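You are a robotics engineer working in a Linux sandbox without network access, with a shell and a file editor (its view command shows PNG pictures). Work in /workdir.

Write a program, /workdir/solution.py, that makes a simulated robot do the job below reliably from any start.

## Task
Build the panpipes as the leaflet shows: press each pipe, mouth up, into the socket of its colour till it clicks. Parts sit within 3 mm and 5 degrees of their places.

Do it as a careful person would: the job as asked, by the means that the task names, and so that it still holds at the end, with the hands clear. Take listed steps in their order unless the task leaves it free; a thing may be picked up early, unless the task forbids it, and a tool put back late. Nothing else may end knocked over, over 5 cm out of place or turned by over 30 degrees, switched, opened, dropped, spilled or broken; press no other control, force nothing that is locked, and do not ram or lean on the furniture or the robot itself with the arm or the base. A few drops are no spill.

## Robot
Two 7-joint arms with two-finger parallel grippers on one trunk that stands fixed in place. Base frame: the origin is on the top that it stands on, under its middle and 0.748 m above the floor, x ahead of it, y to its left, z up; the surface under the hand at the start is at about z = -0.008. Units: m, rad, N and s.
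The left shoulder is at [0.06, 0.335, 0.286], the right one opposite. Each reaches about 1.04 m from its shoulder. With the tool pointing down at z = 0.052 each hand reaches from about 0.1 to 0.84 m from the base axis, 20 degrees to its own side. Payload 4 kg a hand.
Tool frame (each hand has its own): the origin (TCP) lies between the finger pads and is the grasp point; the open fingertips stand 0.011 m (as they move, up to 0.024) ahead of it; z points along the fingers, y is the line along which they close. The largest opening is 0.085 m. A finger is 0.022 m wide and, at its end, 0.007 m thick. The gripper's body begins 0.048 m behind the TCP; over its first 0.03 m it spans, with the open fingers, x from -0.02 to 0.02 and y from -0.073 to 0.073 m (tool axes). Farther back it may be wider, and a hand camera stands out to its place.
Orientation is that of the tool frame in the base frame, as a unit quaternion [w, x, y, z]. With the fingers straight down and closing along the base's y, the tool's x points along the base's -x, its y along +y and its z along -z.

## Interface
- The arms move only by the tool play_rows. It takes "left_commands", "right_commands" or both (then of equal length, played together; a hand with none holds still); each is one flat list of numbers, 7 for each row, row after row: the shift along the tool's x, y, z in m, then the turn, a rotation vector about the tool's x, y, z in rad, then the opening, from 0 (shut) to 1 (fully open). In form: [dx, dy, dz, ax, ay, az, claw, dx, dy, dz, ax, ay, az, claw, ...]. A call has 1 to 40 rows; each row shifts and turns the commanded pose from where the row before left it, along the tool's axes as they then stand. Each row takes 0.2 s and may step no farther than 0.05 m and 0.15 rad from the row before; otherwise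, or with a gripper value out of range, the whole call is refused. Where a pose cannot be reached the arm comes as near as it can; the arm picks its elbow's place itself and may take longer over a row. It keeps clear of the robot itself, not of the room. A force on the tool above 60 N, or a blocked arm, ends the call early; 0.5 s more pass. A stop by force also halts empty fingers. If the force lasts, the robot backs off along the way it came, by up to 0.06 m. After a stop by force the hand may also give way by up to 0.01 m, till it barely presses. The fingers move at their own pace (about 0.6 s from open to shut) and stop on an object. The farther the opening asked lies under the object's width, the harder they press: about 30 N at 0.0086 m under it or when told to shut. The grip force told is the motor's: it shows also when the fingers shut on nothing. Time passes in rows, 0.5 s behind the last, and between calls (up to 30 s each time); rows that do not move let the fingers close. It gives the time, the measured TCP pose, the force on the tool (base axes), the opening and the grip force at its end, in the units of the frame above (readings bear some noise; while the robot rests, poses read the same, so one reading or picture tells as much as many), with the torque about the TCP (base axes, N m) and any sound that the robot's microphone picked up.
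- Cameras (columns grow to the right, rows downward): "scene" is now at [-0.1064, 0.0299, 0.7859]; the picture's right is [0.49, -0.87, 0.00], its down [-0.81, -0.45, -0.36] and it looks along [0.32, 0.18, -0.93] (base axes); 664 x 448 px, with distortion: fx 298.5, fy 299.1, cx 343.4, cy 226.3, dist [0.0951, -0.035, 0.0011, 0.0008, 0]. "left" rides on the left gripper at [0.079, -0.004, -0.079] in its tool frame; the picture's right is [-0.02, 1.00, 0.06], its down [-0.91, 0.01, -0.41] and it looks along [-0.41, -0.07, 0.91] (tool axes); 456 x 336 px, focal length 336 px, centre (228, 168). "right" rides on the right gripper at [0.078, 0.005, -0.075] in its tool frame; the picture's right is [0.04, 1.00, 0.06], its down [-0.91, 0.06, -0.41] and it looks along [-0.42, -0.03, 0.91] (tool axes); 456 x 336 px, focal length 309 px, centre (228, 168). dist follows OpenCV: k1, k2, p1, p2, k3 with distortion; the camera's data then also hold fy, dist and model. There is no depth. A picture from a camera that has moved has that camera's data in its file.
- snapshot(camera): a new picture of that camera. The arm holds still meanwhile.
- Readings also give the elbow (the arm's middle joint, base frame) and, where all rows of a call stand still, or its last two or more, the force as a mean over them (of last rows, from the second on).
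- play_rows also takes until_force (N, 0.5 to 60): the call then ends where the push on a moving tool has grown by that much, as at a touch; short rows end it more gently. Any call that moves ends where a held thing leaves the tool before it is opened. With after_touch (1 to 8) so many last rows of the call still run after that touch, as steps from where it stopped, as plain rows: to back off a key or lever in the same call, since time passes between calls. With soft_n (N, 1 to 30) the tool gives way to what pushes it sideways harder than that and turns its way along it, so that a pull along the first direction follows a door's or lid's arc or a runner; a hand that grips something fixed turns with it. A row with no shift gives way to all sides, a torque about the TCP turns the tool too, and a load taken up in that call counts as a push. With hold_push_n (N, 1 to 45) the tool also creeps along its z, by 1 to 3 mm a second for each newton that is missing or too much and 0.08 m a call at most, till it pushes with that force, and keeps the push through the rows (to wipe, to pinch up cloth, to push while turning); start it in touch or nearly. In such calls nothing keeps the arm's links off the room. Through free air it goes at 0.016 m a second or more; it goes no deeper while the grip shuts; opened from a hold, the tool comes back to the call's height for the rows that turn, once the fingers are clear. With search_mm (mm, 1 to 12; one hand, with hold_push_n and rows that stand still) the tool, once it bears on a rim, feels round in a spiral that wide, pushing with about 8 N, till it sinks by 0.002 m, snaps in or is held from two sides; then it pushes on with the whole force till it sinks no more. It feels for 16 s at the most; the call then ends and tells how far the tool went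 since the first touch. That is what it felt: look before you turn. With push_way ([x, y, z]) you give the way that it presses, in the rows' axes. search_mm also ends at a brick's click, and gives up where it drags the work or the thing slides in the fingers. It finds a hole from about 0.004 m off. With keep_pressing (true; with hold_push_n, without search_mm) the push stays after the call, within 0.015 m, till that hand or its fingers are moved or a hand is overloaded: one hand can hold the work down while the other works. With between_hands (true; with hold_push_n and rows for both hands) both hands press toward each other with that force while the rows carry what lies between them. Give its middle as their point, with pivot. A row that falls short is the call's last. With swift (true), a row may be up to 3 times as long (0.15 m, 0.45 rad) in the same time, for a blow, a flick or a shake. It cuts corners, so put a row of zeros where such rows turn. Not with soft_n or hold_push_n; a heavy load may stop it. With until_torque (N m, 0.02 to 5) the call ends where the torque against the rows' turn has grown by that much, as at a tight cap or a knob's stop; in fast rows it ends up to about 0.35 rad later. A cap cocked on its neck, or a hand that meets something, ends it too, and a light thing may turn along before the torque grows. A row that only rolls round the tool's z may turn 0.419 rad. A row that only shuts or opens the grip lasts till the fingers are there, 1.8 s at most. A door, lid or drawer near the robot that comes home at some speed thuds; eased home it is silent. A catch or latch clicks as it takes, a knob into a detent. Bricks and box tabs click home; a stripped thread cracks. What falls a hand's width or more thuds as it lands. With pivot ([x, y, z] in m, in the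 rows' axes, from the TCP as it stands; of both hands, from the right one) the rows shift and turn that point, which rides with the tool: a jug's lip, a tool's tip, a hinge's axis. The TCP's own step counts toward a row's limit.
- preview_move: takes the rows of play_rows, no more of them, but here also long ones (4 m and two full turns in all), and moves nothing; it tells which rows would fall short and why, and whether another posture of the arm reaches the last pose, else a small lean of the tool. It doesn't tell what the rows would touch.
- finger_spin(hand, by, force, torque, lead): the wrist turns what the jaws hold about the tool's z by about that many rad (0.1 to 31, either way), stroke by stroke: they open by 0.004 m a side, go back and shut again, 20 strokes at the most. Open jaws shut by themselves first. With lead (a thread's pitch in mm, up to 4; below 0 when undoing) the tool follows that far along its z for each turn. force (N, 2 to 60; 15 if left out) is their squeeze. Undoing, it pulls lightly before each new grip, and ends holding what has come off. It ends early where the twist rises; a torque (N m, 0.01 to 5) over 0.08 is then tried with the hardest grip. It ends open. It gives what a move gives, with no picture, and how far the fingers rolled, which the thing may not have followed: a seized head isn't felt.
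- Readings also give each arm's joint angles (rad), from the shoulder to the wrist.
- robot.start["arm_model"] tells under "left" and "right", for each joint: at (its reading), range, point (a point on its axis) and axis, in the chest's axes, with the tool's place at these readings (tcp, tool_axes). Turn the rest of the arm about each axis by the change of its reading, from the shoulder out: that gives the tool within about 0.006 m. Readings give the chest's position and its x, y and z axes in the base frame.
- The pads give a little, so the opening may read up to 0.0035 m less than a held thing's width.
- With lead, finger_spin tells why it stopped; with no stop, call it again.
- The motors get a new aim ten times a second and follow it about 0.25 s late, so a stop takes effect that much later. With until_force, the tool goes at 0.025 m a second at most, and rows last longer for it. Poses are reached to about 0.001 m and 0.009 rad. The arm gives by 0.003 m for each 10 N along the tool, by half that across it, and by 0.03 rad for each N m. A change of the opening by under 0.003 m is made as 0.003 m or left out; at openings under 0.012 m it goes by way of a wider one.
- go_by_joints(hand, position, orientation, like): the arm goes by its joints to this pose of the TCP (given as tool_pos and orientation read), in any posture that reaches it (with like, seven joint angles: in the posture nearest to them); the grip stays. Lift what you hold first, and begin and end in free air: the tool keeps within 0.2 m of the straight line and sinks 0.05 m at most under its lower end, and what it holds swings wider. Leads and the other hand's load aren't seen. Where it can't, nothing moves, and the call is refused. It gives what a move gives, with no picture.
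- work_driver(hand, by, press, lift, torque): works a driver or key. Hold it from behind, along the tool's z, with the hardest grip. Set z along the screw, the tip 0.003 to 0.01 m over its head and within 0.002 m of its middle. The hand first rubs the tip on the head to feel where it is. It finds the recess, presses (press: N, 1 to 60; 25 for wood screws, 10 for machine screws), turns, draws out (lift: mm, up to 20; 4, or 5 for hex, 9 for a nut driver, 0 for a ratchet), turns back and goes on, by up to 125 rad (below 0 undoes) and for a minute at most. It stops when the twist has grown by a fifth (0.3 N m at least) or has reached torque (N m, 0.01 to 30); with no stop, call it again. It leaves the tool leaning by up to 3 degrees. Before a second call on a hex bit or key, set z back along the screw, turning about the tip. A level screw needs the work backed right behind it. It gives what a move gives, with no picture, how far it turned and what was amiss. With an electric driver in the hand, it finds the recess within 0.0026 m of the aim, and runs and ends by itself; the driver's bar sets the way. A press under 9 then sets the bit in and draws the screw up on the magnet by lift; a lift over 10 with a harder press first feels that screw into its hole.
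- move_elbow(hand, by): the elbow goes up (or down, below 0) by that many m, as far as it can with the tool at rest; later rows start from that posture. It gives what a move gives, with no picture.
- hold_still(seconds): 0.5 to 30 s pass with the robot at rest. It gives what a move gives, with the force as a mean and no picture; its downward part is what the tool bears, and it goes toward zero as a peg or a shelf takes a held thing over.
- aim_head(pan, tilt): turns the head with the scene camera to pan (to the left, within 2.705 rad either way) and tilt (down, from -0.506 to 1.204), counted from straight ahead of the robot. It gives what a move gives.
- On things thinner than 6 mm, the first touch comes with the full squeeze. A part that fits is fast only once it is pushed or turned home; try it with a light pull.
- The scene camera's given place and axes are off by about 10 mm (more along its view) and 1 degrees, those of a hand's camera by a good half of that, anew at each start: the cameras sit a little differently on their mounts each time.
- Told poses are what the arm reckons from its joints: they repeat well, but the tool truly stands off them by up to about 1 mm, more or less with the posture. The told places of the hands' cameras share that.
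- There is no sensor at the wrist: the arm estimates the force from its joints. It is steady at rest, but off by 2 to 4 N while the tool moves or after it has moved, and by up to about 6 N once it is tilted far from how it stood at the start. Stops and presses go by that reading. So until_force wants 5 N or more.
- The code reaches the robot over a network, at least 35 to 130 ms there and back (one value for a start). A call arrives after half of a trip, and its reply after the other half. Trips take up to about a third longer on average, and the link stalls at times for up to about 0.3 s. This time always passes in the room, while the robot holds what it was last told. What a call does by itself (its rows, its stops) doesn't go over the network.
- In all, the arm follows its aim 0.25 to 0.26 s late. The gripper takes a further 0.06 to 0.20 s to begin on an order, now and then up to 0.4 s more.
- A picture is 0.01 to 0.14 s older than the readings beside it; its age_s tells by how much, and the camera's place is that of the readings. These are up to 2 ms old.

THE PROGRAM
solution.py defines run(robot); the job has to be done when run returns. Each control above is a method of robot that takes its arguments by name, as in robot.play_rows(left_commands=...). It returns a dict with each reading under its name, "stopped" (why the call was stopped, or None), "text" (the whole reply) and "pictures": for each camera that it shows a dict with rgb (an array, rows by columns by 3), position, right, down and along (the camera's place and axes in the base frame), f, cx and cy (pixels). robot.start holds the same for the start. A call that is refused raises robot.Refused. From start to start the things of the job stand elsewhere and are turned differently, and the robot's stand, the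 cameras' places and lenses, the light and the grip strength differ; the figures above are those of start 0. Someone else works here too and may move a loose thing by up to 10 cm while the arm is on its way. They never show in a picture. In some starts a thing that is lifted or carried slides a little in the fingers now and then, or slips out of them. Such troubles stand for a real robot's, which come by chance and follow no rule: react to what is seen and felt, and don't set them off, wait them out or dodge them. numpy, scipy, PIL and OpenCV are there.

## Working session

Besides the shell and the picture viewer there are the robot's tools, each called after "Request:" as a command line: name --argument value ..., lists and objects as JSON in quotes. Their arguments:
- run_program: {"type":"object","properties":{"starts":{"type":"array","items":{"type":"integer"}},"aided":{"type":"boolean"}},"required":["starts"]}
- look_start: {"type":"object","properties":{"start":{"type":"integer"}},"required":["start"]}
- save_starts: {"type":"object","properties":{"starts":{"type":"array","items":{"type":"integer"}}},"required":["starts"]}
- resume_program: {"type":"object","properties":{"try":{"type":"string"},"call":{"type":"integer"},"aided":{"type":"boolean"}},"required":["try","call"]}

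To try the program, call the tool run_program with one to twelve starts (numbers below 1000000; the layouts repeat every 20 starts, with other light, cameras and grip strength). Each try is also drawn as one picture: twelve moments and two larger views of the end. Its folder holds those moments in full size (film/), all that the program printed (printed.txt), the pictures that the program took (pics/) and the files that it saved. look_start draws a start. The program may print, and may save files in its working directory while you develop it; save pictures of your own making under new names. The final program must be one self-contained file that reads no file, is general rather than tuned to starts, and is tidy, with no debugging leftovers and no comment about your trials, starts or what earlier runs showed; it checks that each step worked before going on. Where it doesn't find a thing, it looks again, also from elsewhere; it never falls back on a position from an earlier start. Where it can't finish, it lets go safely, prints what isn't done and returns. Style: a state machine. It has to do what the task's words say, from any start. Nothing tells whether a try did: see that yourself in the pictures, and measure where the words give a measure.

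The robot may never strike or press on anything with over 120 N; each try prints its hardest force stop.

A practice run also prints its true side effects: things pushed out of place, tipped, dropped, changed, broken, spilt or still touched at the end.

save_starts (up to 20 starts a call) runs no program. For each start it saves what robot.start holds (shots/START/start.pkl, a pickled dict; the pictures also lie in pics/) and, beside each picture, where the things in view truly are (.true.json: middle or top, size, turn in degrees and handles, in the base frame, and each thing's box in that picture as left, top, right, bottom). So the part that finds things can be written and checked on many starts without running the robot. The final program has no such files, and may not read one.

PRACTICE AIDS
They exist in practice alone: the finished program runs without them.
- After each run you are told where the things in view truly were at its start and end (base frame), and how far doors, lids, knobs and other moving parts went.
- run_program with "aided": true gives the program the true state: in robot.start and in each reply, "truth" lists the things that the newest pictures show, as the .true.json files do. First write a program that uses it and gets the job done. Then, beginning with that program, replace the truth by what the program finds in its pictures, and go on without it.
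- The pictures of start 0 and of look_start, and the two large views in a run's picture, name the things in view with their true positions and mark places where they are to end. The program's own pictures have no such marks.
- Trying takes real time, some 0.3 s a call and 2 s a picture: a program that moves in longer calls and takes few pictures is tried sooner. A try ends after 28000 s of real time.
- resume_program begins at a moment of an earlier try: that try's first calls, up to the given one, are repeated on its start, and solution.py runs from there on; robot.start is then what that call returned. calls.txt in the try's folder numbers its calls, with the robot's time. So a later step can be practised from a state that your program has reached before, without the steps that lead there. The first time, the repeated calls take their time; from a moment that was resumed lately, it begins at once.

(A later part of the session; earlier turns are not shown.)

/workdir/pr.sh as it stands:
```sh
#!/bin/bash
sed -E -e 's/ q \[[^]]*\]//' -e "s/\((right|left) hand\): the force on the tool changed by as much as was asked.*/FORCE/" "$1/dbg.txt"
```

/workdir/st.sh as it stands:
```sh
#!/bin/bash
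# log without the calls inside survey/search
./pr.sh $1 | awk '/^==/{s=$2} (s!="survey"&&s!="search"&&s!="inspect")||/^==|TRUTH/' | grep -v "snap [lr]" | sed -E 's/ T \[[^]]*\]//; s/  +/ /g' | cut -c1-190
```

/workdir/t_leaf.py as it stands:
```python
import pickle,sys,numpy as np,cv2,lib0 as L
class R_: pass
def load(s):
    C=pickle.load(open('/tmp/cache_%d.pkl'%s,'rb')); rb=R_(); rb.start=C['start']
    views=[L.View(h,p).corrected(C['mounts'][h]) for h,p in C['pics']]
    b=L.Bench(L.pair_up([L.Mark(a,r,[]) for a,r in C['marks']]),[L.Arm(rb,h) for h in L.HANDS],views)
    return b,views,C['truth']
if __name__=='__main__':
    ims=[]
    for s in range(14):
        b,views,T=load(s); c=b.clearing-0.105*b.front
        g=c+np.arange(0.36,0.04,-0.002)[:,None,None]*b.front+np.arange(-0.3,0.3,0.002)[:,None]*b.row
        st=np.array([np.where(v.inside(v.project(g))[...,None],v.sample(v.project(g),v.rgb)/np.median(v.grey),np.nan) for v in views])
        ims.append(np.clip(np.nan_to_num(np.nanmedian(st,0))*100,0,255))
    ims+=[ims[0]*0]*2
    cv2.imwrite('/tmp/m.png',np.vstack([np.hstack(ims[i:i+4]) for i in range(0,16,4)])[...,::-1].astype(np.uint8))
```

Request:
run_program --starts '[6,3,13,1]' --aided true

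```text
start 6: the program ran to its end; ended at 5565 s after 3506 calls; force stops 0; side effects: none; picture: runs/015_start6/film.png
truly, at the start (base frame, m): red banded pipe middle [0.399, 0.2, 0.097], turned -98.0 degrees; orange banded pipe middle [0.349, 0.207, 0.088], turned -98.0 degrees; yellow banded pipe middle [0.289, -0.209, 0.08], turned -98.0 degrees; green banded pipe middle [0.238, -0.201, 0.077], turned -98.0 degrees; teal banded pipe middle [0.188, -0.194, 0.07], turned -98.0 degrees; blue banded pipe middle [0.298, 0.214, 0.064], turned -98.0 degrees; purple banded pipe middle [0.248, 0.222, 0.059], turned -98.0 degrees; leaflet middle [0.451, -0.134, 0.123], turned -89.0 degrees; panpipe shoe middle [0.225, 0.013, 0.07], turned -98.0 degrees; trumpet mute middle [0.326, 0.436, 0.075], turned -169.0 degrees
truly, at the end (base frame, m): red banded pipe middle [0.309, -0.048, 0.01], turned 172.0 degrees; orange banded pipe middle [0.231, 0.052, 0.12], turned -158.0 degrees; yellow banded pipe middle [0.285, 0.033, 0.009], turned -9.0 degrees; green banded pipe middle [0.225, 0.008, 0.131], turned -131.0 degrees; teal banded pipe middle [0.222, -0.013, 0.138], turned 144.0 degrees; blue banded pipe middle [0.219, -0.033, 0.144], turned -156.0 degrees; purple banded pipe middle [0.216, -0.053, 0.149], turned -156.0 degrees; trumpet mute middle [0.326, 0.436, 0.075], turned -169.0 degrees; leaflet middle [0.457, -0.135, 0.123], turned -91.0 degrees
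carry (green): test drop
carry (green): the pipe slipped out of the fingers
carry (yellow): test drop
pick_up (yellow): the right hand did not arrive (it fell short)
roll (yellow): the right hand did not arrive (it fell short)
carry (red): test drop
roll (red): the right hand did not arrive (it fell short)
pick_up (red): the left hand did not arrive (it fell short)
Not pressed home: yellow, red
elbows 0.5351 -0.429 calls 3506

start 3: the program ran to its end; ended at 1219 s after 814 calls; force stops 0; side effects: none; picture: runs/015_start3/film.png
truly, at the start (base frame, m): red banded pipe middle [0.264, -0.258, 0.098], turned -103.0 degrees; orange banded pipe middle [0.21, -0.245, 0.088], turned -103.0 degrees; yellow banded pipe middle [0.356, 0.152, 0.08], turned -103.0 degrees; green banded pipe middle [0.41, 0.14, 0.076], turned -103.0 degrees; teal banded pipe middle [0.248, 0.177, 0.069], turned -103.0 degrees; blue banded pipe middle [0.302, 0.165, 0.062], turned -103.0 degrees; purple banded pipe middle [0.156, -0.233, 0.057], turned -103.0 degrees; leaflet middle [0.486, -0.192, 0.132], turned -88.0 degrees; panpipe shoe middle [0.215, -0.031, 0.068], turned -103.0 degrees; handbell middle [0.222, -0.478, 0.059], turned 74.0 degrees
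truly, at the end (base frame, m): red banded pipe middle [0.23, 0.036, 0.113], turned -72.0 degrees; orange banded pipe middle [0.224, 0.012, 0.122], turned -36.0 degrees; yellow banded pipe middle [0.219, -0.012, 0.131], turned -156.0 degrees; green banded pipe middle [0.214, -0.035, 0.135], turned 20.0 degrees; teal banded pipe middle [0.208, -0.058, 0.142], turned -166.0 degrees; blue banded pipe middle [0.204, -0.079, 0.148], turned -156.0 degrees; purple banded pipe middle [0.199, -0.1, 0.154], turned -125.0 degrees; leaflet middle [0.486, -0.192, 0.132], turned -88.0 degrees
carry (green): test drop
carry (yellow): test drop
carry (red): test drop
All pipes have clicked home.
elbows 0.386 -0.411 calls 814

start 13: the program ran to its end; ended at 2950 s after 1891 calls; force stops 0; side effects: none; picture: runs/015_start13/film.png
truly, at the start (base frame, m): red banded pipe middle [0.304, -0.071, 0.093], turned -83.0 degrees; orange banded pipe middle [0.254, -0.077, 0.085], turned -83.0 degrees; yellow banded pipe middle [0.304, 0.352, 0.077], turned -83.0 degrees; green banded pipe middle [0.255, 0.346, 0.074], turned -83.0 degrees; teal banded pipe middle [0.156, 0.334, 0.067], turned -83.0 degrees; blue banded pipe middle [0.205, 0.34, 0.062], turned -83.0 degrees; purple banded pipe middle [0.205, -0.083, 0.057], turned -83.0 degrees; spray bottle middle [0.45, 0.563, 0.134], turned 34.0 degrees; leaflet middle [0.502, 0.157, 0.14], turned -86.0 degrees; panpipe shoe middle [0.186, 0.126, 0.067], turned -83.0 degrees
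truly, at the end (base frame, m): red banded pipe middle [0.179, 0.187, 0.107], turned -117.0 degrees; orange banded pipe middle [0.182, 0.165, 0.116], turned -26.0 degrees; yellow banded pipe middle [0.185, 0.143, 0.123], turned 65.0 degrees; green banded pipe middle [0.187, 0.122, 0.127], turned 3.0 degrees; teal banded pipe middle [0.19, 0.102, 0.133], turned -161.0 degrees; blue banded pipe middle [0.192, 0.082, 0.139], turned -6.0 degrees; purple banded pipe middle [0.194, 0.063, 0.144], turned -126.0 degrees; spray bottle middle [0.45, 0.563, 0.134], turned 34.0 degrees
survey: looking again
approach (teal): the pipe is not seen in its place
carry (teal): test drop
carry (green): test drop
carry (yellow): test drop
All pipes have clicked home.
elbows 0.48 -0.4219 calls 1891

start 1: the program ran to its end; ended at 2014 s after 1282 calls; force stops 0; side effects: none; picture: runs/015_start1/film.png
truly, at the start (base frame, m): red banded pipe middle [0.329, 0.25, 0.091], turned -81.0 degrees; orange banded pipe middle [0.3, -0.181, 0.082], turned -81.0 degrees; yellow banded pipe middle [0.348, -0.173, 0.075], turned -81.0 degrees; green banded pipe middle [0.281, 0.242, 0.072], turned -81.0 degrees; teal banded pipe middle [0.252, -0.188, 0.065], turned -81.0 degrees; blue banded pipe middle [0.233, 0.234, 0.06], turned -81.0 degrees; purple banded pipe middle [0.185, 0.226, 0.055], turned -81.0 degrees; leaflet middle [0.498, -0.041, 0.136], turned -80.0 degrees; panpipe shoe middle [0.223, 0.02, 0.065], turned -81.0 degrees
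truly, at the end (base frame, m): red banded pipe middle [0.214, 0.079, 0.104], turned -45.0 degrees; orange banded pipe middle [0.218, 0.057, 0.112], turned -31.0 degrees; yellow banded pipe middle [0.221, 0.035, 0.12], turned -137.0 degrees; green banded pipe middle [0.225, 0.015, 0.123], turned -161.0 degrees; teal banded pipe middle [0.228, -0.005, 0.13], turned 64.0 degrees; blue banded pipe middle [0.231, -0.024, 0.135], turned -89.0 degrees; purple banded pipe middle [0.234, -0.042, 0.14], turned -143.0 degrees; kitchen roll middle [0.634, -0.392, 0.113], turned 72.0 degrees
carry (purple): test drop
carry (blue): test drop
carry (teal): test drop
All pipes have clicked home.
elbows 0.413 -0.4001 calls 1282
```

```bash
cd /workdir && ./st.sh runs/015_start6 > /tmp/s6.txt; grep -n "==\|TRUTH" /tmp/s6.txt | awk '/yellow|red/' | sed -E 's/ in hand \[[^]]*\]//' | cut -c1-150 | awk '/==/{printf "%s %s; ",$1,$2;next}{print}' | head -60
```

```text
291:== approach; 295:== grasp; 299:== carry; 301:== recover; 304:== search; 305:TRUTH search yellow [0.277, -0.012, 0.009] tilt 90 [-0.003, 0.021] mid [ 0.278 -0.014 0.006] ax [0.12 0.99 0. ] yaw -8.0
306:== pick_up; 307:TRUTH pick_up yellow [0.277, -0.012, 0.009] tilt 90 [-0.003, 0.021] mid [ 0.278 -0.014 0.006] ax [0.12 0.99 0. ] yaw -8.0
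308:== roll; 334:TRUTH roll yellow [0.307, -0.016, 0.009] tilt 90 [-0.004, 0.022] mid [ 0.278 -0.014 0.006] ax [0.12 0.99 0. ] yaw 172.0
335:== search; 336:TRUTH search yellow [0.307, -0.016, 0.009] tilt 90 [-0.004, 0.022] mid [ 0.307 -0.016 0.006] ax [0.15 0.99 0. ] yaw 172.0
337:== pick_up; 369:TRUTH pick_up yellow [0.303, 0.038, 0.009] tilt 90 [-0.001, 0.019] mid [ 0.307 -0.016 0.006] ax [0.15 0.99 0. ] yaw 170.0
370:== roll; 384:TRUTH roll yellow [0.318, 0.036, 0.009] tilt 90 [-0.001, 0.019] mid [ 0.307 -0.016 0.006] ax [0.15 0.99 0. ] yaw 172.0
385:== search; 386:TRUTH search yellow [0.318, 0.036, 0.009] tilt 90 [-0.001, 0.019] mid [0.318 0.036 0.006] ax [0.14 0.99 0. ] yaw 172.0
387:== pick_up; 419:TRUTH pick_up yellow [0.305, 0.038, 0.009] tilt 90 [-0.002, 0.02] mid [0.318 0.036 0.006] ax [0.14 0.99 0. ] yaw 172.0
420:== roll; 440:TRUTH roll yellow [0.346, 0.033, 0.009] tilt 90 [-0.004, 0.022] mid [0.318 0.036 0.006] ax [0.14 0.99 0. ] yaw 172.0
441:== search; 442:TRUTH search yellow [0.346, 0.033, 0.009] tilt 90 [-0.004, 0.022] mid [0.347 0.033 0.009] ax [0.13 0.99 0. ] yaw 172.0
443:== pick_up; 474:TRUTH pick_up yellow [0.328, 0.034, 0.009] tilt 90 [-0.002, 0.02] mid [0.347 0.033 0.009] ax [0.13 0.99 0. ] yaw -169.0
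475:== roll; 498:TRUTH roll yellow [0.304, 0.034, 0.009] tilt 90 [-0.002, 0.02] mid [0.347 0.033 0.009] ax [0.13 0.99 0. ] yaw 10.0
499:== search; 500:TRUTH search yellow [0.304, 0.034, 0.009] tilt 90 [-0.002, 0.02] mid [0.304 0.034 0.006] ax [-0.19 0.98 0. ] yaw 10.0
501:== pick_up; 531:== recover; 534:== search; 535:TRUTH search yellow [0.332, 0.037, 0.009] tilt 90 [-0.003, 0.021] mid [0.333 0.037 0.009] ax [-0.1 1. 0.01] yaw -175.0
536:== pick_up; 568:TRUTH pick_up yellow [0.308, 0.033, 0.009] tilt 90 [-0.004, 0.022] mid [0.333 0.037 0.009] ax [-0.1 1. 0.01] yaw -165.0
569:== roll; 591:== recover; 594:== search; 595:TRUTH search yellow [0.3, 0.032, 0.009] tilt 90 [-0.004, 0.022] mid [0.301 0.032 0.006] ax [-0.11 0.99 0. ] yaw 6.0
596:== pick_up; 625:TRUTH pick_up yellow [0.321, 0.032, 0.009] tilt 90 [-0.004, 0.022] mid [0.301 0.032 0.006] ax [-0.11 0.99 0. ] yaw -8.0
626:== roll; 648:TRUTH roll yellow [0.347, 0.032, 0.009] tilt 90 [-0.001, 0.019] mid [0.301 0.032 0.006] ax [-0.11 0.99 0. ] yaw 172.0
649:== search; 650:TRUTH search yellow [0.347, 0.032, 0.009] tilt 90 [-0.001, 0.019] mid [0.347 0.032 0.009] ax [0.14 0.99 0. ] yaw 172.0
651:== pick_up; 682:TRUTH pick_up yellow [0.332, 0.032, 0.009] tilt 90 [-0.002, 0.02] mid [0.347 0.032 0.009] ax [0.14 0.99 0. ] yaw 12.0
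683:== roll; 709:TRUTH roll yellow [0.286, 0.028, 0.009] tilt 90 [-0.004, 0.022] mid [0.347 0.032 0.009] ax [0.14 0.99 0. ] yaw 175.0
710:== search; 711:TRUTH search yellow [0.286, 0.028, 0.009] tilt 90 [-0.004, 0.022] mid [0.286 0.027 0.012] ax [ 0.08 1. -0.03] yaw 175.0
712:== pick_up; 741:TRUTH pick_up yellow [0.312, 0.023, 0.009] tilt 90 [-0.002, 0.02] mid [0.286 0.027 0.012] ax [ 0.08 1. -0.03] yaw 163.0
742:== roll; 762:TRUTH roll yellow [0.322, 0.02, 0.009] tilt 90 [-0.004, 0.022] mid [0.286 0.027 0.012] ax [ 0.08 1. -0.03] yaw 163.0
763:== search; 764:TRUTH search yellow [0.322, 0.02, 0.009] tilt 90 [-0.004, 0.022] mid [0.323 0.02 0.008] ax [0.29 0.96 0.01] yaw 163.0
765:== pick_up; 797:TRUTH pick_up yellow [0.314, 0.023, 0.009] tilt 90 [-0.004, 0.022] mid [0.323 0.02 0.008] ax [0.29 0.96 0.01] yaw 157.0
798:== roll; 824:TRUTH roll yellow [0.291, 0.031, 0.009] tilt 90 [-0.004, 0.022] mid [0.323 0.02 0.008] ax [0.29 0.96 0.01] yaw -16.0
825:== search; 826:TRUTH search yellow [0.291, 0.031, 0.009] tilt 90 [-0.004, 0.022] mid [0.323 0.02 0.008] ax [0.29 0.96 0.01] yaw -16.0
827:== choose; 857:== approach; 861:== grasp; 865:== carry; 867:== recover; 870:== search; 871:TRUTH search red [0.324, 0.042, 0.01] tilt 90 [-0.004, 0.023] mid [0.288 0.017 0.02 ] ax [ 0.28 0.94 -0.18] yaw -21.0
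872:== pick_up; 873:TRUTH pick_up red [0.324, 0.042, 0.01] tilt 90 [-0.004, 0.023] mid [0.288 0.017 0.02 ] ax [ 0.28 0.94 -0.18] yaw -21.0
874:== roll; 891:TRUTH roll red [0.323, 0.042, 0.01] tilt 90 [-0.004, 0.023] mid [0.288 0.017 0.02 ] ax [ 0.28 0.94 -0.18] yaw -21.0
892:== search; 893:TRUTH search red [0.323, 0.042, 0.01] tilt 90 [-0.004, 0.023] mid [0.288 0.015 0.014] ax [-0.28 -0.96 0.08] yaw -21.0
894:== pick_up; 895:TRUTH pick_up red [0.323, 0.042, 0.01] tilt 90 [-0.004, 0.023] mid [0.288 0.015 0.014] ax [-0.28 -0.96 0.08] yaw -21.0
896:== roll; 922:TRUTH roll red [0.323, 0.042, 0.01] tilt 90 [-0.004, 0.023] mid [0.288 0.015 0.014] ax [-0.28 -0.96 0.08] yaw -21.0
923:== search; 924:TRUTH search red [0.323, 0.042, 0.01] tilt 90 [-0.004, 0.023] mid [0.282 0.017 0.007] ax [0.14 0.99 0. ] yaw -21.0
925:== pick_up; 956:TRUTH pick_up red [0.331, 0.039, 0.01] tilt 90 [-0.004, 0.023] mid [0.282 0.017 0.007] ax [0.14 0.99 0. ] yaw -23.0
957:== roll; 982:TRUTH roll red [0.346, 0.035, 0.01] tilt 90 [-0.004, 0.023] mid [0.282 0.017 0.007] ax [0.14 0.99 0. ] yaw -13.0
983:== search; 984:TRUTH search red [0.346, 0.035, 0.01] tilt 90 [-0.004, 0.023] mid [0.347 0.035 0.011] ax [-0.23 -0.97 0.01] yaw -13.0
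985:== pick_up; 1017:TRUTH pick_up red [0.327, 0.038, 0.01] tilt 90 [-0.004, 0.023] mid [0.347 0.035 0.011] ax [-0.23 -0.97 0.01] yaw -1.0
1018:== roll; 1038:TRUTH roll red [0.317, 0.04, 0.01] tilt 90 [-0.001, 0.02] mid [0.347 0.035 0.011] ax [-0.23 -0.97 0.01] yaw -1.0
1039:== search; 1040:TRUTH search red [0.317, 0.04, 0.01] tilt 90 [-0.001, 0.02] mid [0.303 0.05 0.015] ax [0.15 0.99 0.08] yaw -1.0
1041:== pick_up; 1051:TRUTH pick_up red [0.304, 0.04, 0.01] tilt 90 [-0.001, 0.021] believed [74. 0. 13.] mid [0.303 0.05 0.015] ax [0.15 0.99 0.08] yaw -6.0
1052:== put_down; 1059:TRUTH put_down red [0.321, -0.028, 0.01] tilt 90 [-0.002, 0.021] mid [ 0.31 -0.041 0.021] ax [ 0.16 -0.99 -0. ] yaw -177.0
1060:== search; 1061:TRUTH search red [0.321, -0.028, 0.01] tilt 90 [-0.002, 0.021] mid [0.282 0.015 0.007] ax [-0.13 -0.99 0. ] yaw -177.0
1062:== pick_up; 1094:TRUTH pick_up red [0.334, -0.029, 0.01] tilt 90 [-0.004, 0.024] mid [0.282 0.015 0.007] ax [-0.13 -0.99 0. ] yaw -1.0
1095:== roll; 1120:TRUTH roll red [0.347, -0.034, 0.01] tilt 90 [-0.004, 0.023] mid [0.282 0.015 0.007] ax [-0.13 -0.99 0. ] yaw -9.0
1121:== search; 1122:TRUTH search red [0.347, -0.034, 0.01] tilt 90 [-0.004, 0.023] mid [ 0.347 -0.033 0.012] ax [0.14 0.99 0.02] yaw -9.0
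1123:== pick_up; 1154:TRUTH pick_up red [0.328, -0.029, 0.01] tilt 90 [-0.004, 0.023] mid [ 0.347 -0.033 0.012] ax [0.14 0.99 0.02] yaw -22.0
1155:== roll; 1174:== recover; 1177:== search; 1178:TRUTH search red [0.313, -0.024, 0.01] tilt 90 [-0.004, 0.023] mid [ 0.301 -0.019 0.014] ax [0.23 0.97 0.01] yaw 158.0
1179:== pick_up; 1190:TRUTH pick_up red [0.301, -0.02, 0.01] tilt 90 [-0.004, 0.023] believed [69.1 0. 39.6] mid [ 0.301 -0.019 0.014] ax [0.23 0.97 0.01] yaw 167.0
1191:== put_down; 1197:TRUTH put_down red [0.308, -0.042, 0.01] tilt 90 [-0.004, 0.023] mid [ 0.309 -0.041 0.014] ax [0.14 0.99 0. ] yaw 172.0
1198:== search; 1199:TRUTH search red [0.308, -0.042, 0.01] tilt 90 [-0.004, 0.023] mid [ 0.298 -0.035 0.007] ax [-0.03 1. 0. ] yaw 172.0
1200:== pick_up; 1230:== recover; 1233:== search; 1234:TRUTH search red [0.291, -0.039, 0.01] tilt 90 [-0.004, 0.023] mid [ 0.284 -0.031 0.021] ax [0.14 0.99 0.05] yaw 165.0
1235:== pick_up; 1248:TRUTH pick_up red [0.291, -0.038, 0.01] tilt 90 [-0.004, 0.023] believed [-73.6 0. 4.2] mid [ 0.284 -0.031 0.021] ax [0.14 0.99 0.05] yaw 171.0
1249:== put_down; 1255:TRUTH put_down red [0.309, -0.048, 0.01] tilt 90 [-0.004, 0.023] mid [ 0.309 -0.041 0.02 ] ax [0.15 0.99 0. ] yaw 172.0
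1256:== search; 1257:TRUTH search red [0.309, -0.048, 0.01] tilt 90 [-0.004, 0.023] mid [ 0.309 -0.041 0.02 ] ax [0.15 0.99 0. ] yaw 172.0
1258:== choose; 
```

View /workdir/runs/015_start6/film.png

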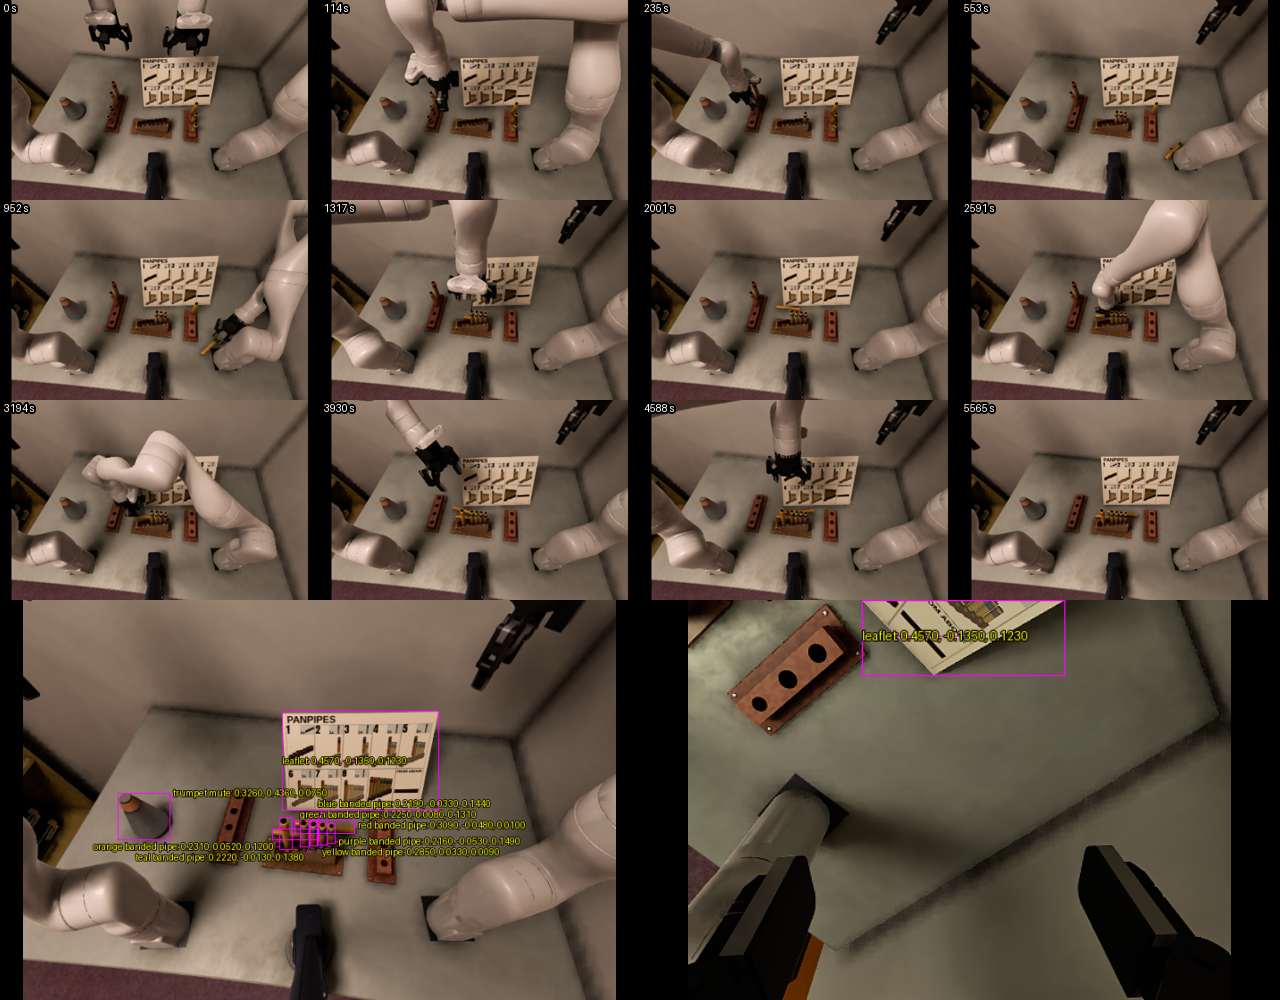

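```bash
cd /workdir && sed -n '337,350p;387,396p;501,531p' /tmp/s6.txt | cut -c1-150; OMP_NUM_THREADS=1 python - <<'E'
import numpy as np,lib0 as L
L.find_leaflet=lambda *a:[]
from t_leaf import load
for s in range(14):
    b,v,T=load(s); r=T['red banded pipe']; top=T['leaflet']['foot_top_z'][0]
    print(s,'top err %.1f'%(1e3*(b.top-top)),'foot-top %.0f'%(1e3*(r['foot_top_z'][0]-top)),'len',r['size'][2],'err %.1f'%(1e3*(b.pipes[-1].length-r['size'][2])),'mouth err %.1f'%(1e3*(b.pipes[-1].slot[2]-r['foot_top_z'][1])))
E
```

```text
== pick_up yellow
 # 1063 1595.2 play r [0.2451, -0.0072, 0.3605] F [-1.7, -2.3, 0.9] w 0.0851 0.1 el -0.257 
 # 1064 1604.7 go_b r [0.3804, -0.3197, 0.4497] F [-1.0, -1.7, -0.7] w 0.0851 0.1 el -0.333 
 # 1065 1613.1 go_b l [0.3141, 0.0294, 0.3595] F [0.1, 1.3, 0.5] w 0.0851 0.0 el 0.333 
 # 1067 1615.3 play l [0.3131, 0.0297, 0.2803] F [-0.7, 0.1, 0.3] w 0.032 0.2 el 0.319 
 # 1069 1624.0 play l [0.314, 0.03, 0.0814] F [-0.5, 0.4, -0.6] w 0.032 0.0 el 0.273 {'until_force': 8} 
 # 1070 1625.6 play l [0.314, 0.0296, 0.0565] F [-0.7, 0.9, 2.3] w 0.032 0.2 el 0.264 {'until_force': 8} 
 # 1071 1626.4 play l [0.314, 0.0297, 0.0568] F [-0.8, 0.7, 2.3] w 0.032 0.0 el 0.264 
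 # 1072 1630.8 play l [0.3145, 0.0307, 0.0249] F [-1.4, 1.3, 2.0] w 0.032 0.0 el 0.252 {'until_force': 6.0} ["stopped in row 19 FORCE
 # 1073 1631.5 play l [0.3137, 0.0307, 0.0268] F [-1.3, -0.7, -0.2] w 0.032 0.1 el 0.252 
 # 1074 1632.7 play l [0.309, 0.0315, 0.0268] F [-1.4, 0.7, -0.6] w 0.032 0.0 el 0.251 {'until_force': 8} 
 # 1075 1633.8 play l [0.309, 0.0317, 0.0247] F [-0.6, 0.9, 1.1] w 0.032 0.0 el 0.250 {'until_force': 6.0} ["stopped in row 3 FORCE
 # 1076 1634.6 play l [0.3089, 0.0318, 0.0272] F [-1.4, 0.6, 0.9] w 0.032 0.0 el 0.251 
 # 1077 1635.8 play l [0.3039, 0.0319, 0.027] F [0.5, 1.3, 1.1] w 0.032 0.0 el 0.249 {'until_force': 8} 
== pick_up yellow
 # 1190 1803.0 play r [0.2448, -0.0077, 0.3605] F [-1.1, -1.0, -2.1] w 0.0851 0.1 el -0.256 
 # 1191 1812.4 go_b r [0.38, -0.3198, 0.4501] F [-1.5, -1.5, 0.5] w 0.0851 0.0 el -0.333 
 # 1192 1821.0 go_b l [0.3174, 0.0258, 0.3598] F [0.2, 0.4, 0.7] w 0.0851 0.1 el 0.332 
 # 1194 1823.0 play l [0.3165, 0.0262, 0.2795] F [-0.8, 0.8, 2.1] w 0.0317 0.0 el 0.322 
 # 1196 1831.7 play l [0.3162, 0.0233, 0.0838] F [-0.1, 0.3, 0.7] w 0.0317 0.1 el 0.270 {'until_force': 8} 
 # 1197 1833.3 play l [0.3164, 0.0226, 0.0593] F [-0.6, 0.0, 1.5] w 0.0317 0.1 el 0.261 {'until_force': 8} 
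 # 1198 1834.0 play l [0.3164, 0.0227, 0.0596] F [-0.7, 0.1, 1.5] w 0.0317 0.1 el 0.261 
 # 1199 1838.6 play l [0.3161, 0.0219, 0.0248] F [-2.4, 1.5, 1.1] w 0.0317 0.1 el 0.244 {'until_force': 6.0} ["stopped in row 20 FORCE
 # 1200 1839.4 play l [0.3162, 0.0222, 0.0268] F [-1.3, 1.7, 1.1] w 0.0317 0.1 el 0.245 
== pick_up yellow
 # 1476 2281.1 play r [0.2453, -0.0077, 0.3602] F [-1.1, -0.8, -0.7] w 0.0317 0.0 el -0.256 
 # 1477 2290.2 go_b r [0.2924, 0.0944, 0.3603] F [-2.1, -0.1, 0.0] w 0.0317 0.0 el -0.093 
 # 1479 2291.8 play r [0.2934, 0.0944, 0.2797] F [-1.2, -0.9, 0.0] w 0.0317 0.0 el -0.091 
 # 1481 2300.5 play r [0.2936, 0.0944, 0.079] F [-1.7, -0.1, 0.9] w 0.0317 0.0 el -0.035 {'until_force': 8} 
 # 1482 2301.8 play r [0.2932, 0.0941, 0.0595] F [-1.7, -1.2, 0.6] w 0.0317 0.0 el -0.027 {'until_force': 8} 
 # 1483 2302.6 play r [0.2934, 0.0941, 0.0599] F [-1.4, -0.7, 0.6] w 0.0317 0.0 el -0.028 
 # 1484 2306.4 play r [0.2934, 0.0945, 0.0332] F [-2.1, -2.0, 1.1] w 0.0317 0.2 el -0.017 {'until_force': 6.0} ["stopped in row 16 FORCE
 # 1485 2307.2 play r [0.2935, 0.0946, 0.0355] F [-2.1, -1.6, -0.3] w 0.0317 0.1 el -0.018 
 # 1486 2308.3 play r [0.2988, 0.0952, 0.0351] F [-2.4, -1.5, -0.4] w 0.0317 0.1 el -0.018 {'until_force': 8} 
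 # 1487 2309.7 play r [0.2986, 0.0949, 0.0332] F [-2.0, -2.0, -0.1] w 0.0317 0.3 el -0.017 {'until_force': 6.0} ["stopped in row 4 FORCE
 # 1488 2310.5 play r [0.2985, 0.0954, 0.0355] F [-1.3, -1.9, -1.7] w 0.0317 0.0 el -0.018 
 # 1489 2311.6 play r [0.3032, 0.0963, 0.0356] F [-2.7, -1.1, -0.3] w 0.0317 0.9 el -0.018 {'until_force': 8} 
 # 1490 2313.1 play r [0.304, 0.0964, 0.0331] F [-1.1, -1.2, 0.3] w 0.0317 0.2 el -0.017 {'until_force': 6.0} ["stopped in row 4 FORCE
 # 1491 2314.0 play r [0.3039, 0.0964, 0.0352] F [-1.0, -0.6, -0.9] w 0.0317 0.1 el -0.018 
 # 1492 2315.2 play r [0.3071, 0.0974, 0.0357] F [-3.5, -0.3, 1.8] w 0.0317 0.9 el -0.018 {'until_force': 8} 
 # 1493 2317.3 play r [0.3088, 0.0972, 0.0261] F [-1.6, -1.4, 0.0] w 0.0317 0.3 el -0.014 {'until_force': 6.0} ["stopped in row 8 FORCE
 # 1494 2318.1 play r [0.3086, 0.0973, 0.0282] F [-1.7, -1.1, -1.3] w 0.0317 0.1 el -0.015 
 # 1495 2319.2 play r [0.3133, 0.0977, 0.0279] F [-2.5, -0.8, -1.3] w 0.0317 0.1 el -0.015 {'until_force': 8} 
 # 1496 2320.6 play r [0.3132, 0.0986, 0.0254] F [-2.1, -1.0, 0.3] w 0.0317 0.1 el -0.014 {'until_force': 6.0} ["stopped in row 4 FORCE
 # 1497 2321.4 play r [0.3134, 0.0985, 0.0281] F [-1.2, -1.0, -1.3] w 0.0317 0.2 el -0.015 
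 # 1498 2322.6 play r [0.3183, 0.0997, 0.0277] F [-3.0, -1.0, 0.0] w 0.0317 0.1 el -0.014 {'until_force': 8} 
 # 1499 2324.0 play r [0.3179, 0.0997, 0.0253] F [-2.9, -2.1, 0.5] w 0.0317 0.1 el -0.014 {'until_force': 6.0} ["stopped in row 4 FORCE
 # 1500 2324.8 play r [0.3176, 0.0992, 0.0273] F [-2.7, -1.2, -1.7] w 0.0317 0.0 el -0.014 
 # 1501 2325.9 play r [0.3204, 0.0998, 0.0265] F [-6.6, -2.9, -1.5] w 0.0317 0.1 el -0.015 {'until_force': 8} 
 # 1502 2327.3 play r [0.3209, 0.1006, 0.0259] F [-1.2, -0.9, -0.4] w 0.0317 0.0 el -0.015 {'until_force': 6.0} ["stopped in row 4 FORCE
 # 1503 2328.1 play r [0.3209, 0.1006, 0.0278] F [-1.2, -1.2, -1.3] w 0.0317 0.1 el -0.016 
 # 1504 2329.2 play r [0.3237, 0.1013, 0.0276] F [-5.2, -2.0, -1.4] w 0.0317 0.1 el -0.015 {'until_force': 8} 
 # 1505 2330.7 play r [0.3246, 0.1027, 0.0272] F [-4.2, -0.6, 0.4] w 0.0317 0.1 el -0.016 {'until_force': 6.0} ["stopped in row 4 FORCE
 # 1506 2331.4 play r [0.3241, 0.1028, 0.0281] F [-5.4, -1.2, -1.2] w 0.0317 0.0 el -0.015 
== recover yellow
0 top err 1.0 foot-top 13 len 0.182 err -1.2 mouth err -0.0
1 top err -1.6 foot-top 11 len 0.163 err -0.2 mouth err 0.1
2 top err -0.9 foot-top 12 len 0.172 err 0.1 mouth err -0.4
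3 top err -0.0 foot-top 13 len 0.185 err 0.6 mouth err -0.5
4 top err -0.3 foot-top 12 len 0.177 err -0.6 mouth err -0.5
5 top err -2.1 foot-top 12 len 0.177 err 1.5 mouth err -0.2
6 top err -0.8 foot-top 12 len 0.171 err -1.1 mouth err 0.3
7 top err 0.7 foot-top 12 len 0.178 err -0.9 mouth err 0.4
8 top err -1.6 foot-top 11 len 0.164 err 0.6 mouth err 0.9
9 top err -0.8 foot-top 11 len 0.164 err -0.2 mouth err -0.3
10 top err -0.9 foot-top 12 len 0.175 err -0.7 mouth err -1.6
11 top err -0.6 foot-top 11 len 0.165 err -0.9 mouth err 0.5
12 top err 0.3 foot-top 13 len 0.182 err -0.5 mouth err -0.4
13 top err 0.5 foot-top 11 len 0.166 err -0.7 mouth err -0.1
```

```bash
cd /workdir && cat > sum.sh <<'E'
#!/bin/bash
./st.sh $1 > /tmp/s.txt; grep -n "==\|TRUTH" /tmp/s.txt | grep -v "TRUTH carry" | sed -E 's/ in hand \[[^]]*\]//' | cut -c1-150 | awk '/==/{sub(/==/,"",$1); if($2=="approach")printf "%s%s-%s ",$1,$2,$3; else if ($2!~/grasp|carry|insert|press|choose/) printf "%s%s ",$1,$2;next}{sub(/[0-9]*:TRUTH [a-z_]* [a-z]*/,""); print}'; echo
E
chmod +x sum.sh; ./sum.sh runs/015_start6 | head -24; ./sum.sh runs/015_start3;  ./sum.sh runs/015_start1; ./sum.sh runs/015_start13
```

```text
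1:survey 3:approach-purple 36:approach-blue 62:approach-teal 89:approach-green 100:recover 103:search  [0.103, -0.296, 0.008] tilt 90 [-0.004, 0.021] mid [ 0.107 -0.292 0.015] ax [ 0.63 -0.77 0.06] yaw 37.0
105:pick_up  [0.103, -0.296, 0.008] tilt 90 [-0.004, 0.021] mid [ 0.107 -0.292 0.015] ax [ 0.63 -0.77 0.06] yaw 37.0
107:roll  [0.103, -0.296, 0.008] tilt 90 [-0.004, 0.021] mid [ 0.107 -0.292 0.015] ax [ 0.63 -0.77 0.06] yaw 37.0
128:search  [0.103, -0.296, 0.008] tilt 90 [-0.004, 0.021] mid [ 0.107 -0.29 0.018] ax [ 0.64 -0.76 0.08] yaw 37.0
130:pick_up  [0.103, -0.296, 0.008] tilt 90 [-0.004, 0.021] mid [ 0.107 -0.29 0.018] ax [ 0.64 -0.76 0.08] yaw 37.0
132:roll  [0.103, -0.296, 0.008] tilt 90 [-0.004, 0.021] mid [ 0.107 -0.29 0.018] ax [ 0.64 -0.76 0.08] yaw 37.0
150:search  [0.103, -0.296, 0.008] tilt 90 [-0.004, 0.021] mid [ 0.107 -0.292 0.017] ax [ 0.64 -0.76 0.08] yaw 37.0
152:pick_up  [0.103, -0.296, 0.008] tilt 90 [-0.004, 0.021] mid [ 0.107 -0.292 0.017] ax [ 0.64 -0.76 0.08] yaw 37.0
154:roll  [0.103, -0.296, 0.008] tilt 90 [-0.004, 0.021] mid [ 0.107 -0.292 0.017] ax [ 0.64 -0.76 0.08] yaw 37.0
172:search  [0.103, -0.296, 0.008] tilt 90 [-0.004, 0.021] mid [ 0.107 -0.291 0.017] ax [ 0.62 -0.78 0.03] yaw 37.0
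174:pick_up  [0.103, -0.296, 0.008] tilt 90 [-0.004, 0.021] mid [ 0.107 -0.291 0.017] ax [ 0.62 -0.78 0.03] yaw 37.0
176:roll  [0.103, -0.296, 0.008] tilt 90 [-0.004, 0.021] mid [ 0.107 -0.291 0.017] ax [ 0.62 -0.78 0.03] yaw 37.0
194:search  [0.103, -0.296, 0.008] tilt 90 [-0.004, 0.021] mid [ 0.105 -0.294 0.011] ax [ 0.6 -0.8 -0.01] yaw 37.0
196:pick_up  [0.103, -0.296, 0.008] tilt 90 [-0.004, 0.021] mid [ 0.105 -0.294 0.011] ax [ 0.6 -0.8 -0.01] yaw 37.0
198:roll  [0.121, -0.281, 0.009] tilt 90 [-0.002, 0.019] mid [ 0.105 -0.294 0.011] ax [ 0.6 -0.8 -0.01] yaw -143.0
227:search  [0.121, -0.281, 0.009] tilt 90 [-0.002, 0.019] mid [ 0.122 -0.282 0.006] ax [ 0.61 -0.8 0. ] yaw -143.0
229:pick_up  [0.122, -0.281, 0.008] tilt 90 [-0.002, 0.019] believed [-31.7 0. 53.4] mid [ 0.122 -0.282 0.006] ax [ 0.61 -0.8 0. ] yaw -142
238:put_down  [0.316, 0.006, 0.065] tilt 0 [0.0, 0.13] mid [0.319 0.006 0.066] ax [-0.01 -0. 1. ] yaw -162.0
246:search  [0.316, 0.006, 0.065] tilt 0 [0.0, 0.13] mid [0.317 0.006 0.064] ax [0. 0. 1.] yaw -162.0
248:approach-green 258:recover 261:search  [0.317, 0.007, 0.065] tilt 0 [0.0, 0.13] mid [0.318 0.007 0.064] ax [0. 0. 1.] yaw -163.0
263:approach-green 291:approach-yellow 301:recover 304:search  [0.277, -0.012, 0.009] tilt 90 [-0.003, 0.021] mid [ 0.278 -0.014 0.006] ax [0.12 0.99 0. ] yaw -8.0
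306:pick_up  [0.277, -0.012, 0.009] tilt 90 [-0.003, 0.021] mid [ 0.278 -0.014 0.006] ax [0.12 0.99 0. ] yaw -8.0
308:roll  [0.307, -0.016, 0.009] tilt 90 [-0.004, 0.022] mid [ 0.278 -0.014 0.006] ax [0.12 0.99 0. ] yaw 172.0
335:search  [0.307, -0.016, 0.009] tilt 90 [-0.004, 0.022] mid [ 0.307 -0.016 0.006] ax [0.15 0.99 0. ] yaw 172.0
1:survey 3:approach-purple 25:approach-blue 51:approach-teal 72:approach-green 82:recover 85:search  [0.289, -0.012, 0.002] tilt 90 [-0.008, 0.012] mid [ 0.289 -0.011 0.002] ax [-0.22 -0.98 0. ] yaw -13.0
87:pick_up  [0.298, -0.014, 0.002] tilt 90 [-0.011, 0.014] believed [58.4 0. 15.6] mid [ 0.289 -0.011 0.002] ax [-0.22 -0.98 0. ] yaw -14.
104:put_down  [0.318, -0.046, 0.002] tilt 90 [-0.008, 0.012] mid [ 0.324 -0.046 0.002] ax [-0.22 -0.98 -0. ] yaw -14.0
111:search  [0.318, -0.046, 0.002] tilt 90 [-0.008, 0.012] mid [ 0.319 -0.046 0.002] ax [-0.24 -0.97 0. ] yaw -14.0
113:pick_up  [0.319, -0.046, 0.002] tilt 90 [-0.008, 0.012] believed [-7.2 0. 16.4] mid [ 0.319 -0.046 0.002] ax [-0.24 -0.97 0. ] yaw -14.
125:put_down  [0.313, -0.096, 0.063] tilt 0 [-0.008, 0.134] mid [ 0.313 -0.096 0.063] ax [0. 0. 1.] yaw -7.0
132:search  [0.313, -0.096, 0.063] tilt 0 [-0.008, 0.134] mid [ 0.313 -0.096 0.063] ax [0. 0. 1.] yaw -7.0
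134:approach-green 158:approach-yellow 168:recover 171:search  [0.219, -0.012, 0.132] tilt 0 [0.057, 0.207] mid [ 0.218 -0.012 0.132] ax [0. 0. 1.] yaw -156.0
173:thumb 188:approach-orange 213:approach-red 223:recover 226:search  [0.273, -0.181, 0.085] tilt 0 [-0.008, 0.177] mid [ 0.273 -0.181 0.084] ax [0. 0. 1.] yaw -109.0
228:approach-red 257:inspect 258:finish 
1:survey 3:approach-purple 11:recover 14:search  [0.328, 0.089, 0.005] tilt 90 [-0.005, 0.015] mid [0.33 0.089 0.005] ax [ 0.8 0.6 -0.01] yaw -53.0
16:pick_up  [0.328, 0.089, 0.005] tilt 90 [-0.005, 0.015] believed [33. 0. 19.2] mid [0.33 0.089 0.005] ax [ 0.8 0.6 -0.01] yaw -53.0
27:put_down  [0.333, -0.036, 0.005] tilt 90 [-0.005, 0.016] mid [ 0.334 -0.034 0.005] ax [-0.16 0.99 -0. ] yaw 9.0
34:search  [0.333, -0.036, 0.005] tilt 90 [-0.005, 0.016] mid [ 0.333 -0.036 0.004] ax [-0.16 0.99 0. ] yaw 9.0
36:pick_up  [0.333, -0.036, 0.006] tilt 90 [-0.005, 0.016] believed [-9.4 0. 19.3] mid [ 0.333 -0.036 0.004] ax [-0.16 0.99 0. ] yaw 9.0
45:put_down  [0.326, 0.016, 0.043] tilt 0 [-0.002, 0.089] mid [0.326 0.014 0.043] ax [-0. -0. 1.] yaw -123.0
53:search  [0.326, 0.016, 0.043] tilt 0 [-0.002, 0.089] mid [0.326 0.016 0.044] ax [0. 0. 1.] yaw -123.0
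55:approach-purple 84:approach-blue 95:recover 98:search  [0.151, 0.177, 0.006] tilt 90 [-0.004, 0.015] mid [0.152 0.178 0.005] ax [-0.99 -0.1 0. ] yaw -84.0
100:pick_up  [0.151, 0.177, 0.006] tilt 90 [-0.004, 0.015] believed [12.9 0. 19.1] mid [0.152 0.178 0.005] ax [-0.99 -0.1 0. ] yaw -84.0
111:put_down  [0.335, -0.038, 0.006] tilt 90 [-0.003, 0.015] mid [ 0.334 -0.034 0.02 ] ax [-0.16 0.99 -0.01] yaw -171.0
118:search  [0.335, -0.038, 0.006] tilt 90 [-0.003, 0.015] mid [ 0.336 -0.038 0.005] ax [-0.16 0.99 0. ] yaw -171.0
120:pick_up  [0.335, -0.038, 0.006] tilt 90 [-0.003, 0.015] believed [-7.6 0. 20.5] mid [ 0.336 -0.038 0.005] ax [-0.16 0.99 0. ] yaw -171.0
129:put_down  [0.326, 0.014, 0.048] tilt 0 [-0.002, 0.099] mid [0.326 0.013 0.048] ax [0. 0. 1.] yaw -69.0
137:search  [0.326, 0.014, 0.048] tilt 0 [-0.002, 0.099] mid [0.326 0.014 0.049] ax [0. 0. 1.] yaw -69.0
139:approach-blue 168:approach-teal 178:recover 181:search  [0.32, 0.028, 0.006] tilt 90 [-0.003, 0.015] mid [0.321 0.028 0.007] ax [0.85 0.52 0.03] yaw 121.0
183:pick_up  [0.321, 0.028, 0.006] tilt 90 [-0.003, 0.015] believed [14.1 0. 16.8] mid [0.321 0.028 0.007] ax [0.85 0.52 0.03] yaw 121.0
194:put_down  [0.332, -0.035, 0.006] tilt 90 [-0.004, 0.016] mid [ 0.334 -0.035 0.008] ax [-0.16 0.99 0.01] yaw -171.0
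201:search  [0.332, -0.035, 0.006] tilt 90 [-0.004, 0.016] mid [ 0.333 -0.036 0.005] ax [-0.16 0.99 0. ] yaw -171.0
203:pick_up  [0.332, -0.035, 0.006] tilt 90 [-0.004, 0.016] believed [-8.5 0. 19. ] mid [ 0.333 -0.036 0.005] ax [-0.16 0.99 0. ] yaw -171.0
212:put_down  [0.326, 0.015, 0.054] tilt 0 [-0.002, 0.11] mid [0.327 0.014 0.053] ax [0. 0. 1.] yaw 82.0
220:search  [0.326, 0.015, 0.054] tilt 0 [-0.002, 0.11] mid [0.326 0.015 0.055] ax [0. 0. 1.] yaw 82.0
222:approach-teal 251:approach-green 277:approach-yellow 308:approach-orange 334:approach-red 363:inspect 364:finish 
1:survey 3:approach-purple 29:approach-blue 55:approach-teal 59:recover 62:search  [0.156, 0.334, 0.067] tilt 0 [0.01, 0.124] mid [0.155 0.335 0.069] ax [0. 0. 1.] yaw -83.0
64:approach-teal 74:recover 77:search  [0.105, 0.262, 0.01] tilt 87 [-0.005, 0.024] mid [0.108 0.263 0.017] ax [0.2 0.95 0.25] yaw 176.0
79:pick_up  [0.107, 0.261, 0.011] tilt 86 [-0.005, 0.026] believed [-11.3 0. 21.4] mid [0.108 0.263 0.017] ax [0.2 0.95 0.25] yaw 172.0
91:put_down  [0.302, 0.149, 0.007] tilt 90 [-0.004, 0.018] mid [0.301 0.141 0.04 ] ax [-0.18 -0.98 0. ] yaw -10.0
99:search  [0.302, 0.149, 0.007] tilt 90 [-0.004, 0.018] mid [0.301 0.151 0.008] ax [-0.18 -0.98 0. ] yaw -10.0
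101:pick_up  [0.301, 0.149, 0.007] tilt 90 [-0.004, 0.018] believed [-4.1 0. 20.1] mid [0.301 0.151 0.008] ax [-0.18 -0.98 0. ] yaw -10.0
113:put_down  [0.294, 0.189, 0.056] tilt 0 [-0.001, 0.113] mid [0.294 0.19 0.055] ax [ 0. -0. 1.] yaw -157.0
121:search  [0.294, 0.189, 0.056] tilt 0 [-0.001, 0.113] mid [0.293 0.19 0.058] ax [0. 0. 1.] yaw -157.0
123:approach-teal 149:approach-green 160:recover 163:search  [0.251, 0.204, 0.062] tilt 0 [-0.001, 0.126] mid [0.25 0.205 0.064] ax [0. 0. 1.] yaw -22.0
165:approach-green 195:approach-yellow 206:recover 209:search  [0.324, 0.122, 0.008] tilt 90 [-0.001, 0.017] mid [0.323 0.123 0.009] ax [ 0.81 -0.58 0. ] yaw 55.0
211:pick_up  [0.324, 0.122, 0.008] tilt 90 [-0.001, 0.017] believed [-18. 0. 15.8] mid [0.323 0.123 0.009] ax [ 0.81 -0.58 0. ] yaw -129.0
222:put_down  [0.303, 0.14, 0.008] tilt 90 [-0.003, 0.018] mid [0.3 0.14 0.009] ax [-0.18 -0.98 -0. ] yaw 170.0
229:search  [0.303, 0.14, 0.008] tilt 90 [-0.003, 0.018] mid [0.302 0.141 0.009] ax [-0.17 -0.98 0. ] yaw 170.0
231:pick_up  [0.302, 0.14, 0.008] tilt 90 [-0.003, 0.018] believed [-4.9 0. 18.2] mid [0.302 0.141 0.009] ax [-0.17 -0.98 0. ] yaw 170.0
243:put_down  [0.295, 0.188, 0.066] tilt 0 [-0.001, 0.133] mid [0.294 0.188 0.065] ax [-0. -0. 1.] yaw 69.0
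251:search  [0.295, 0.188, 0.066] tilt 0 [-0.001, 0.133] mid [0.293 0.189 0.067] ax [0. 0. 1.] yaw 69.0
253:approach-yellow 276:approach-orange 305:approach-red 333:inspect 334:finish 
```

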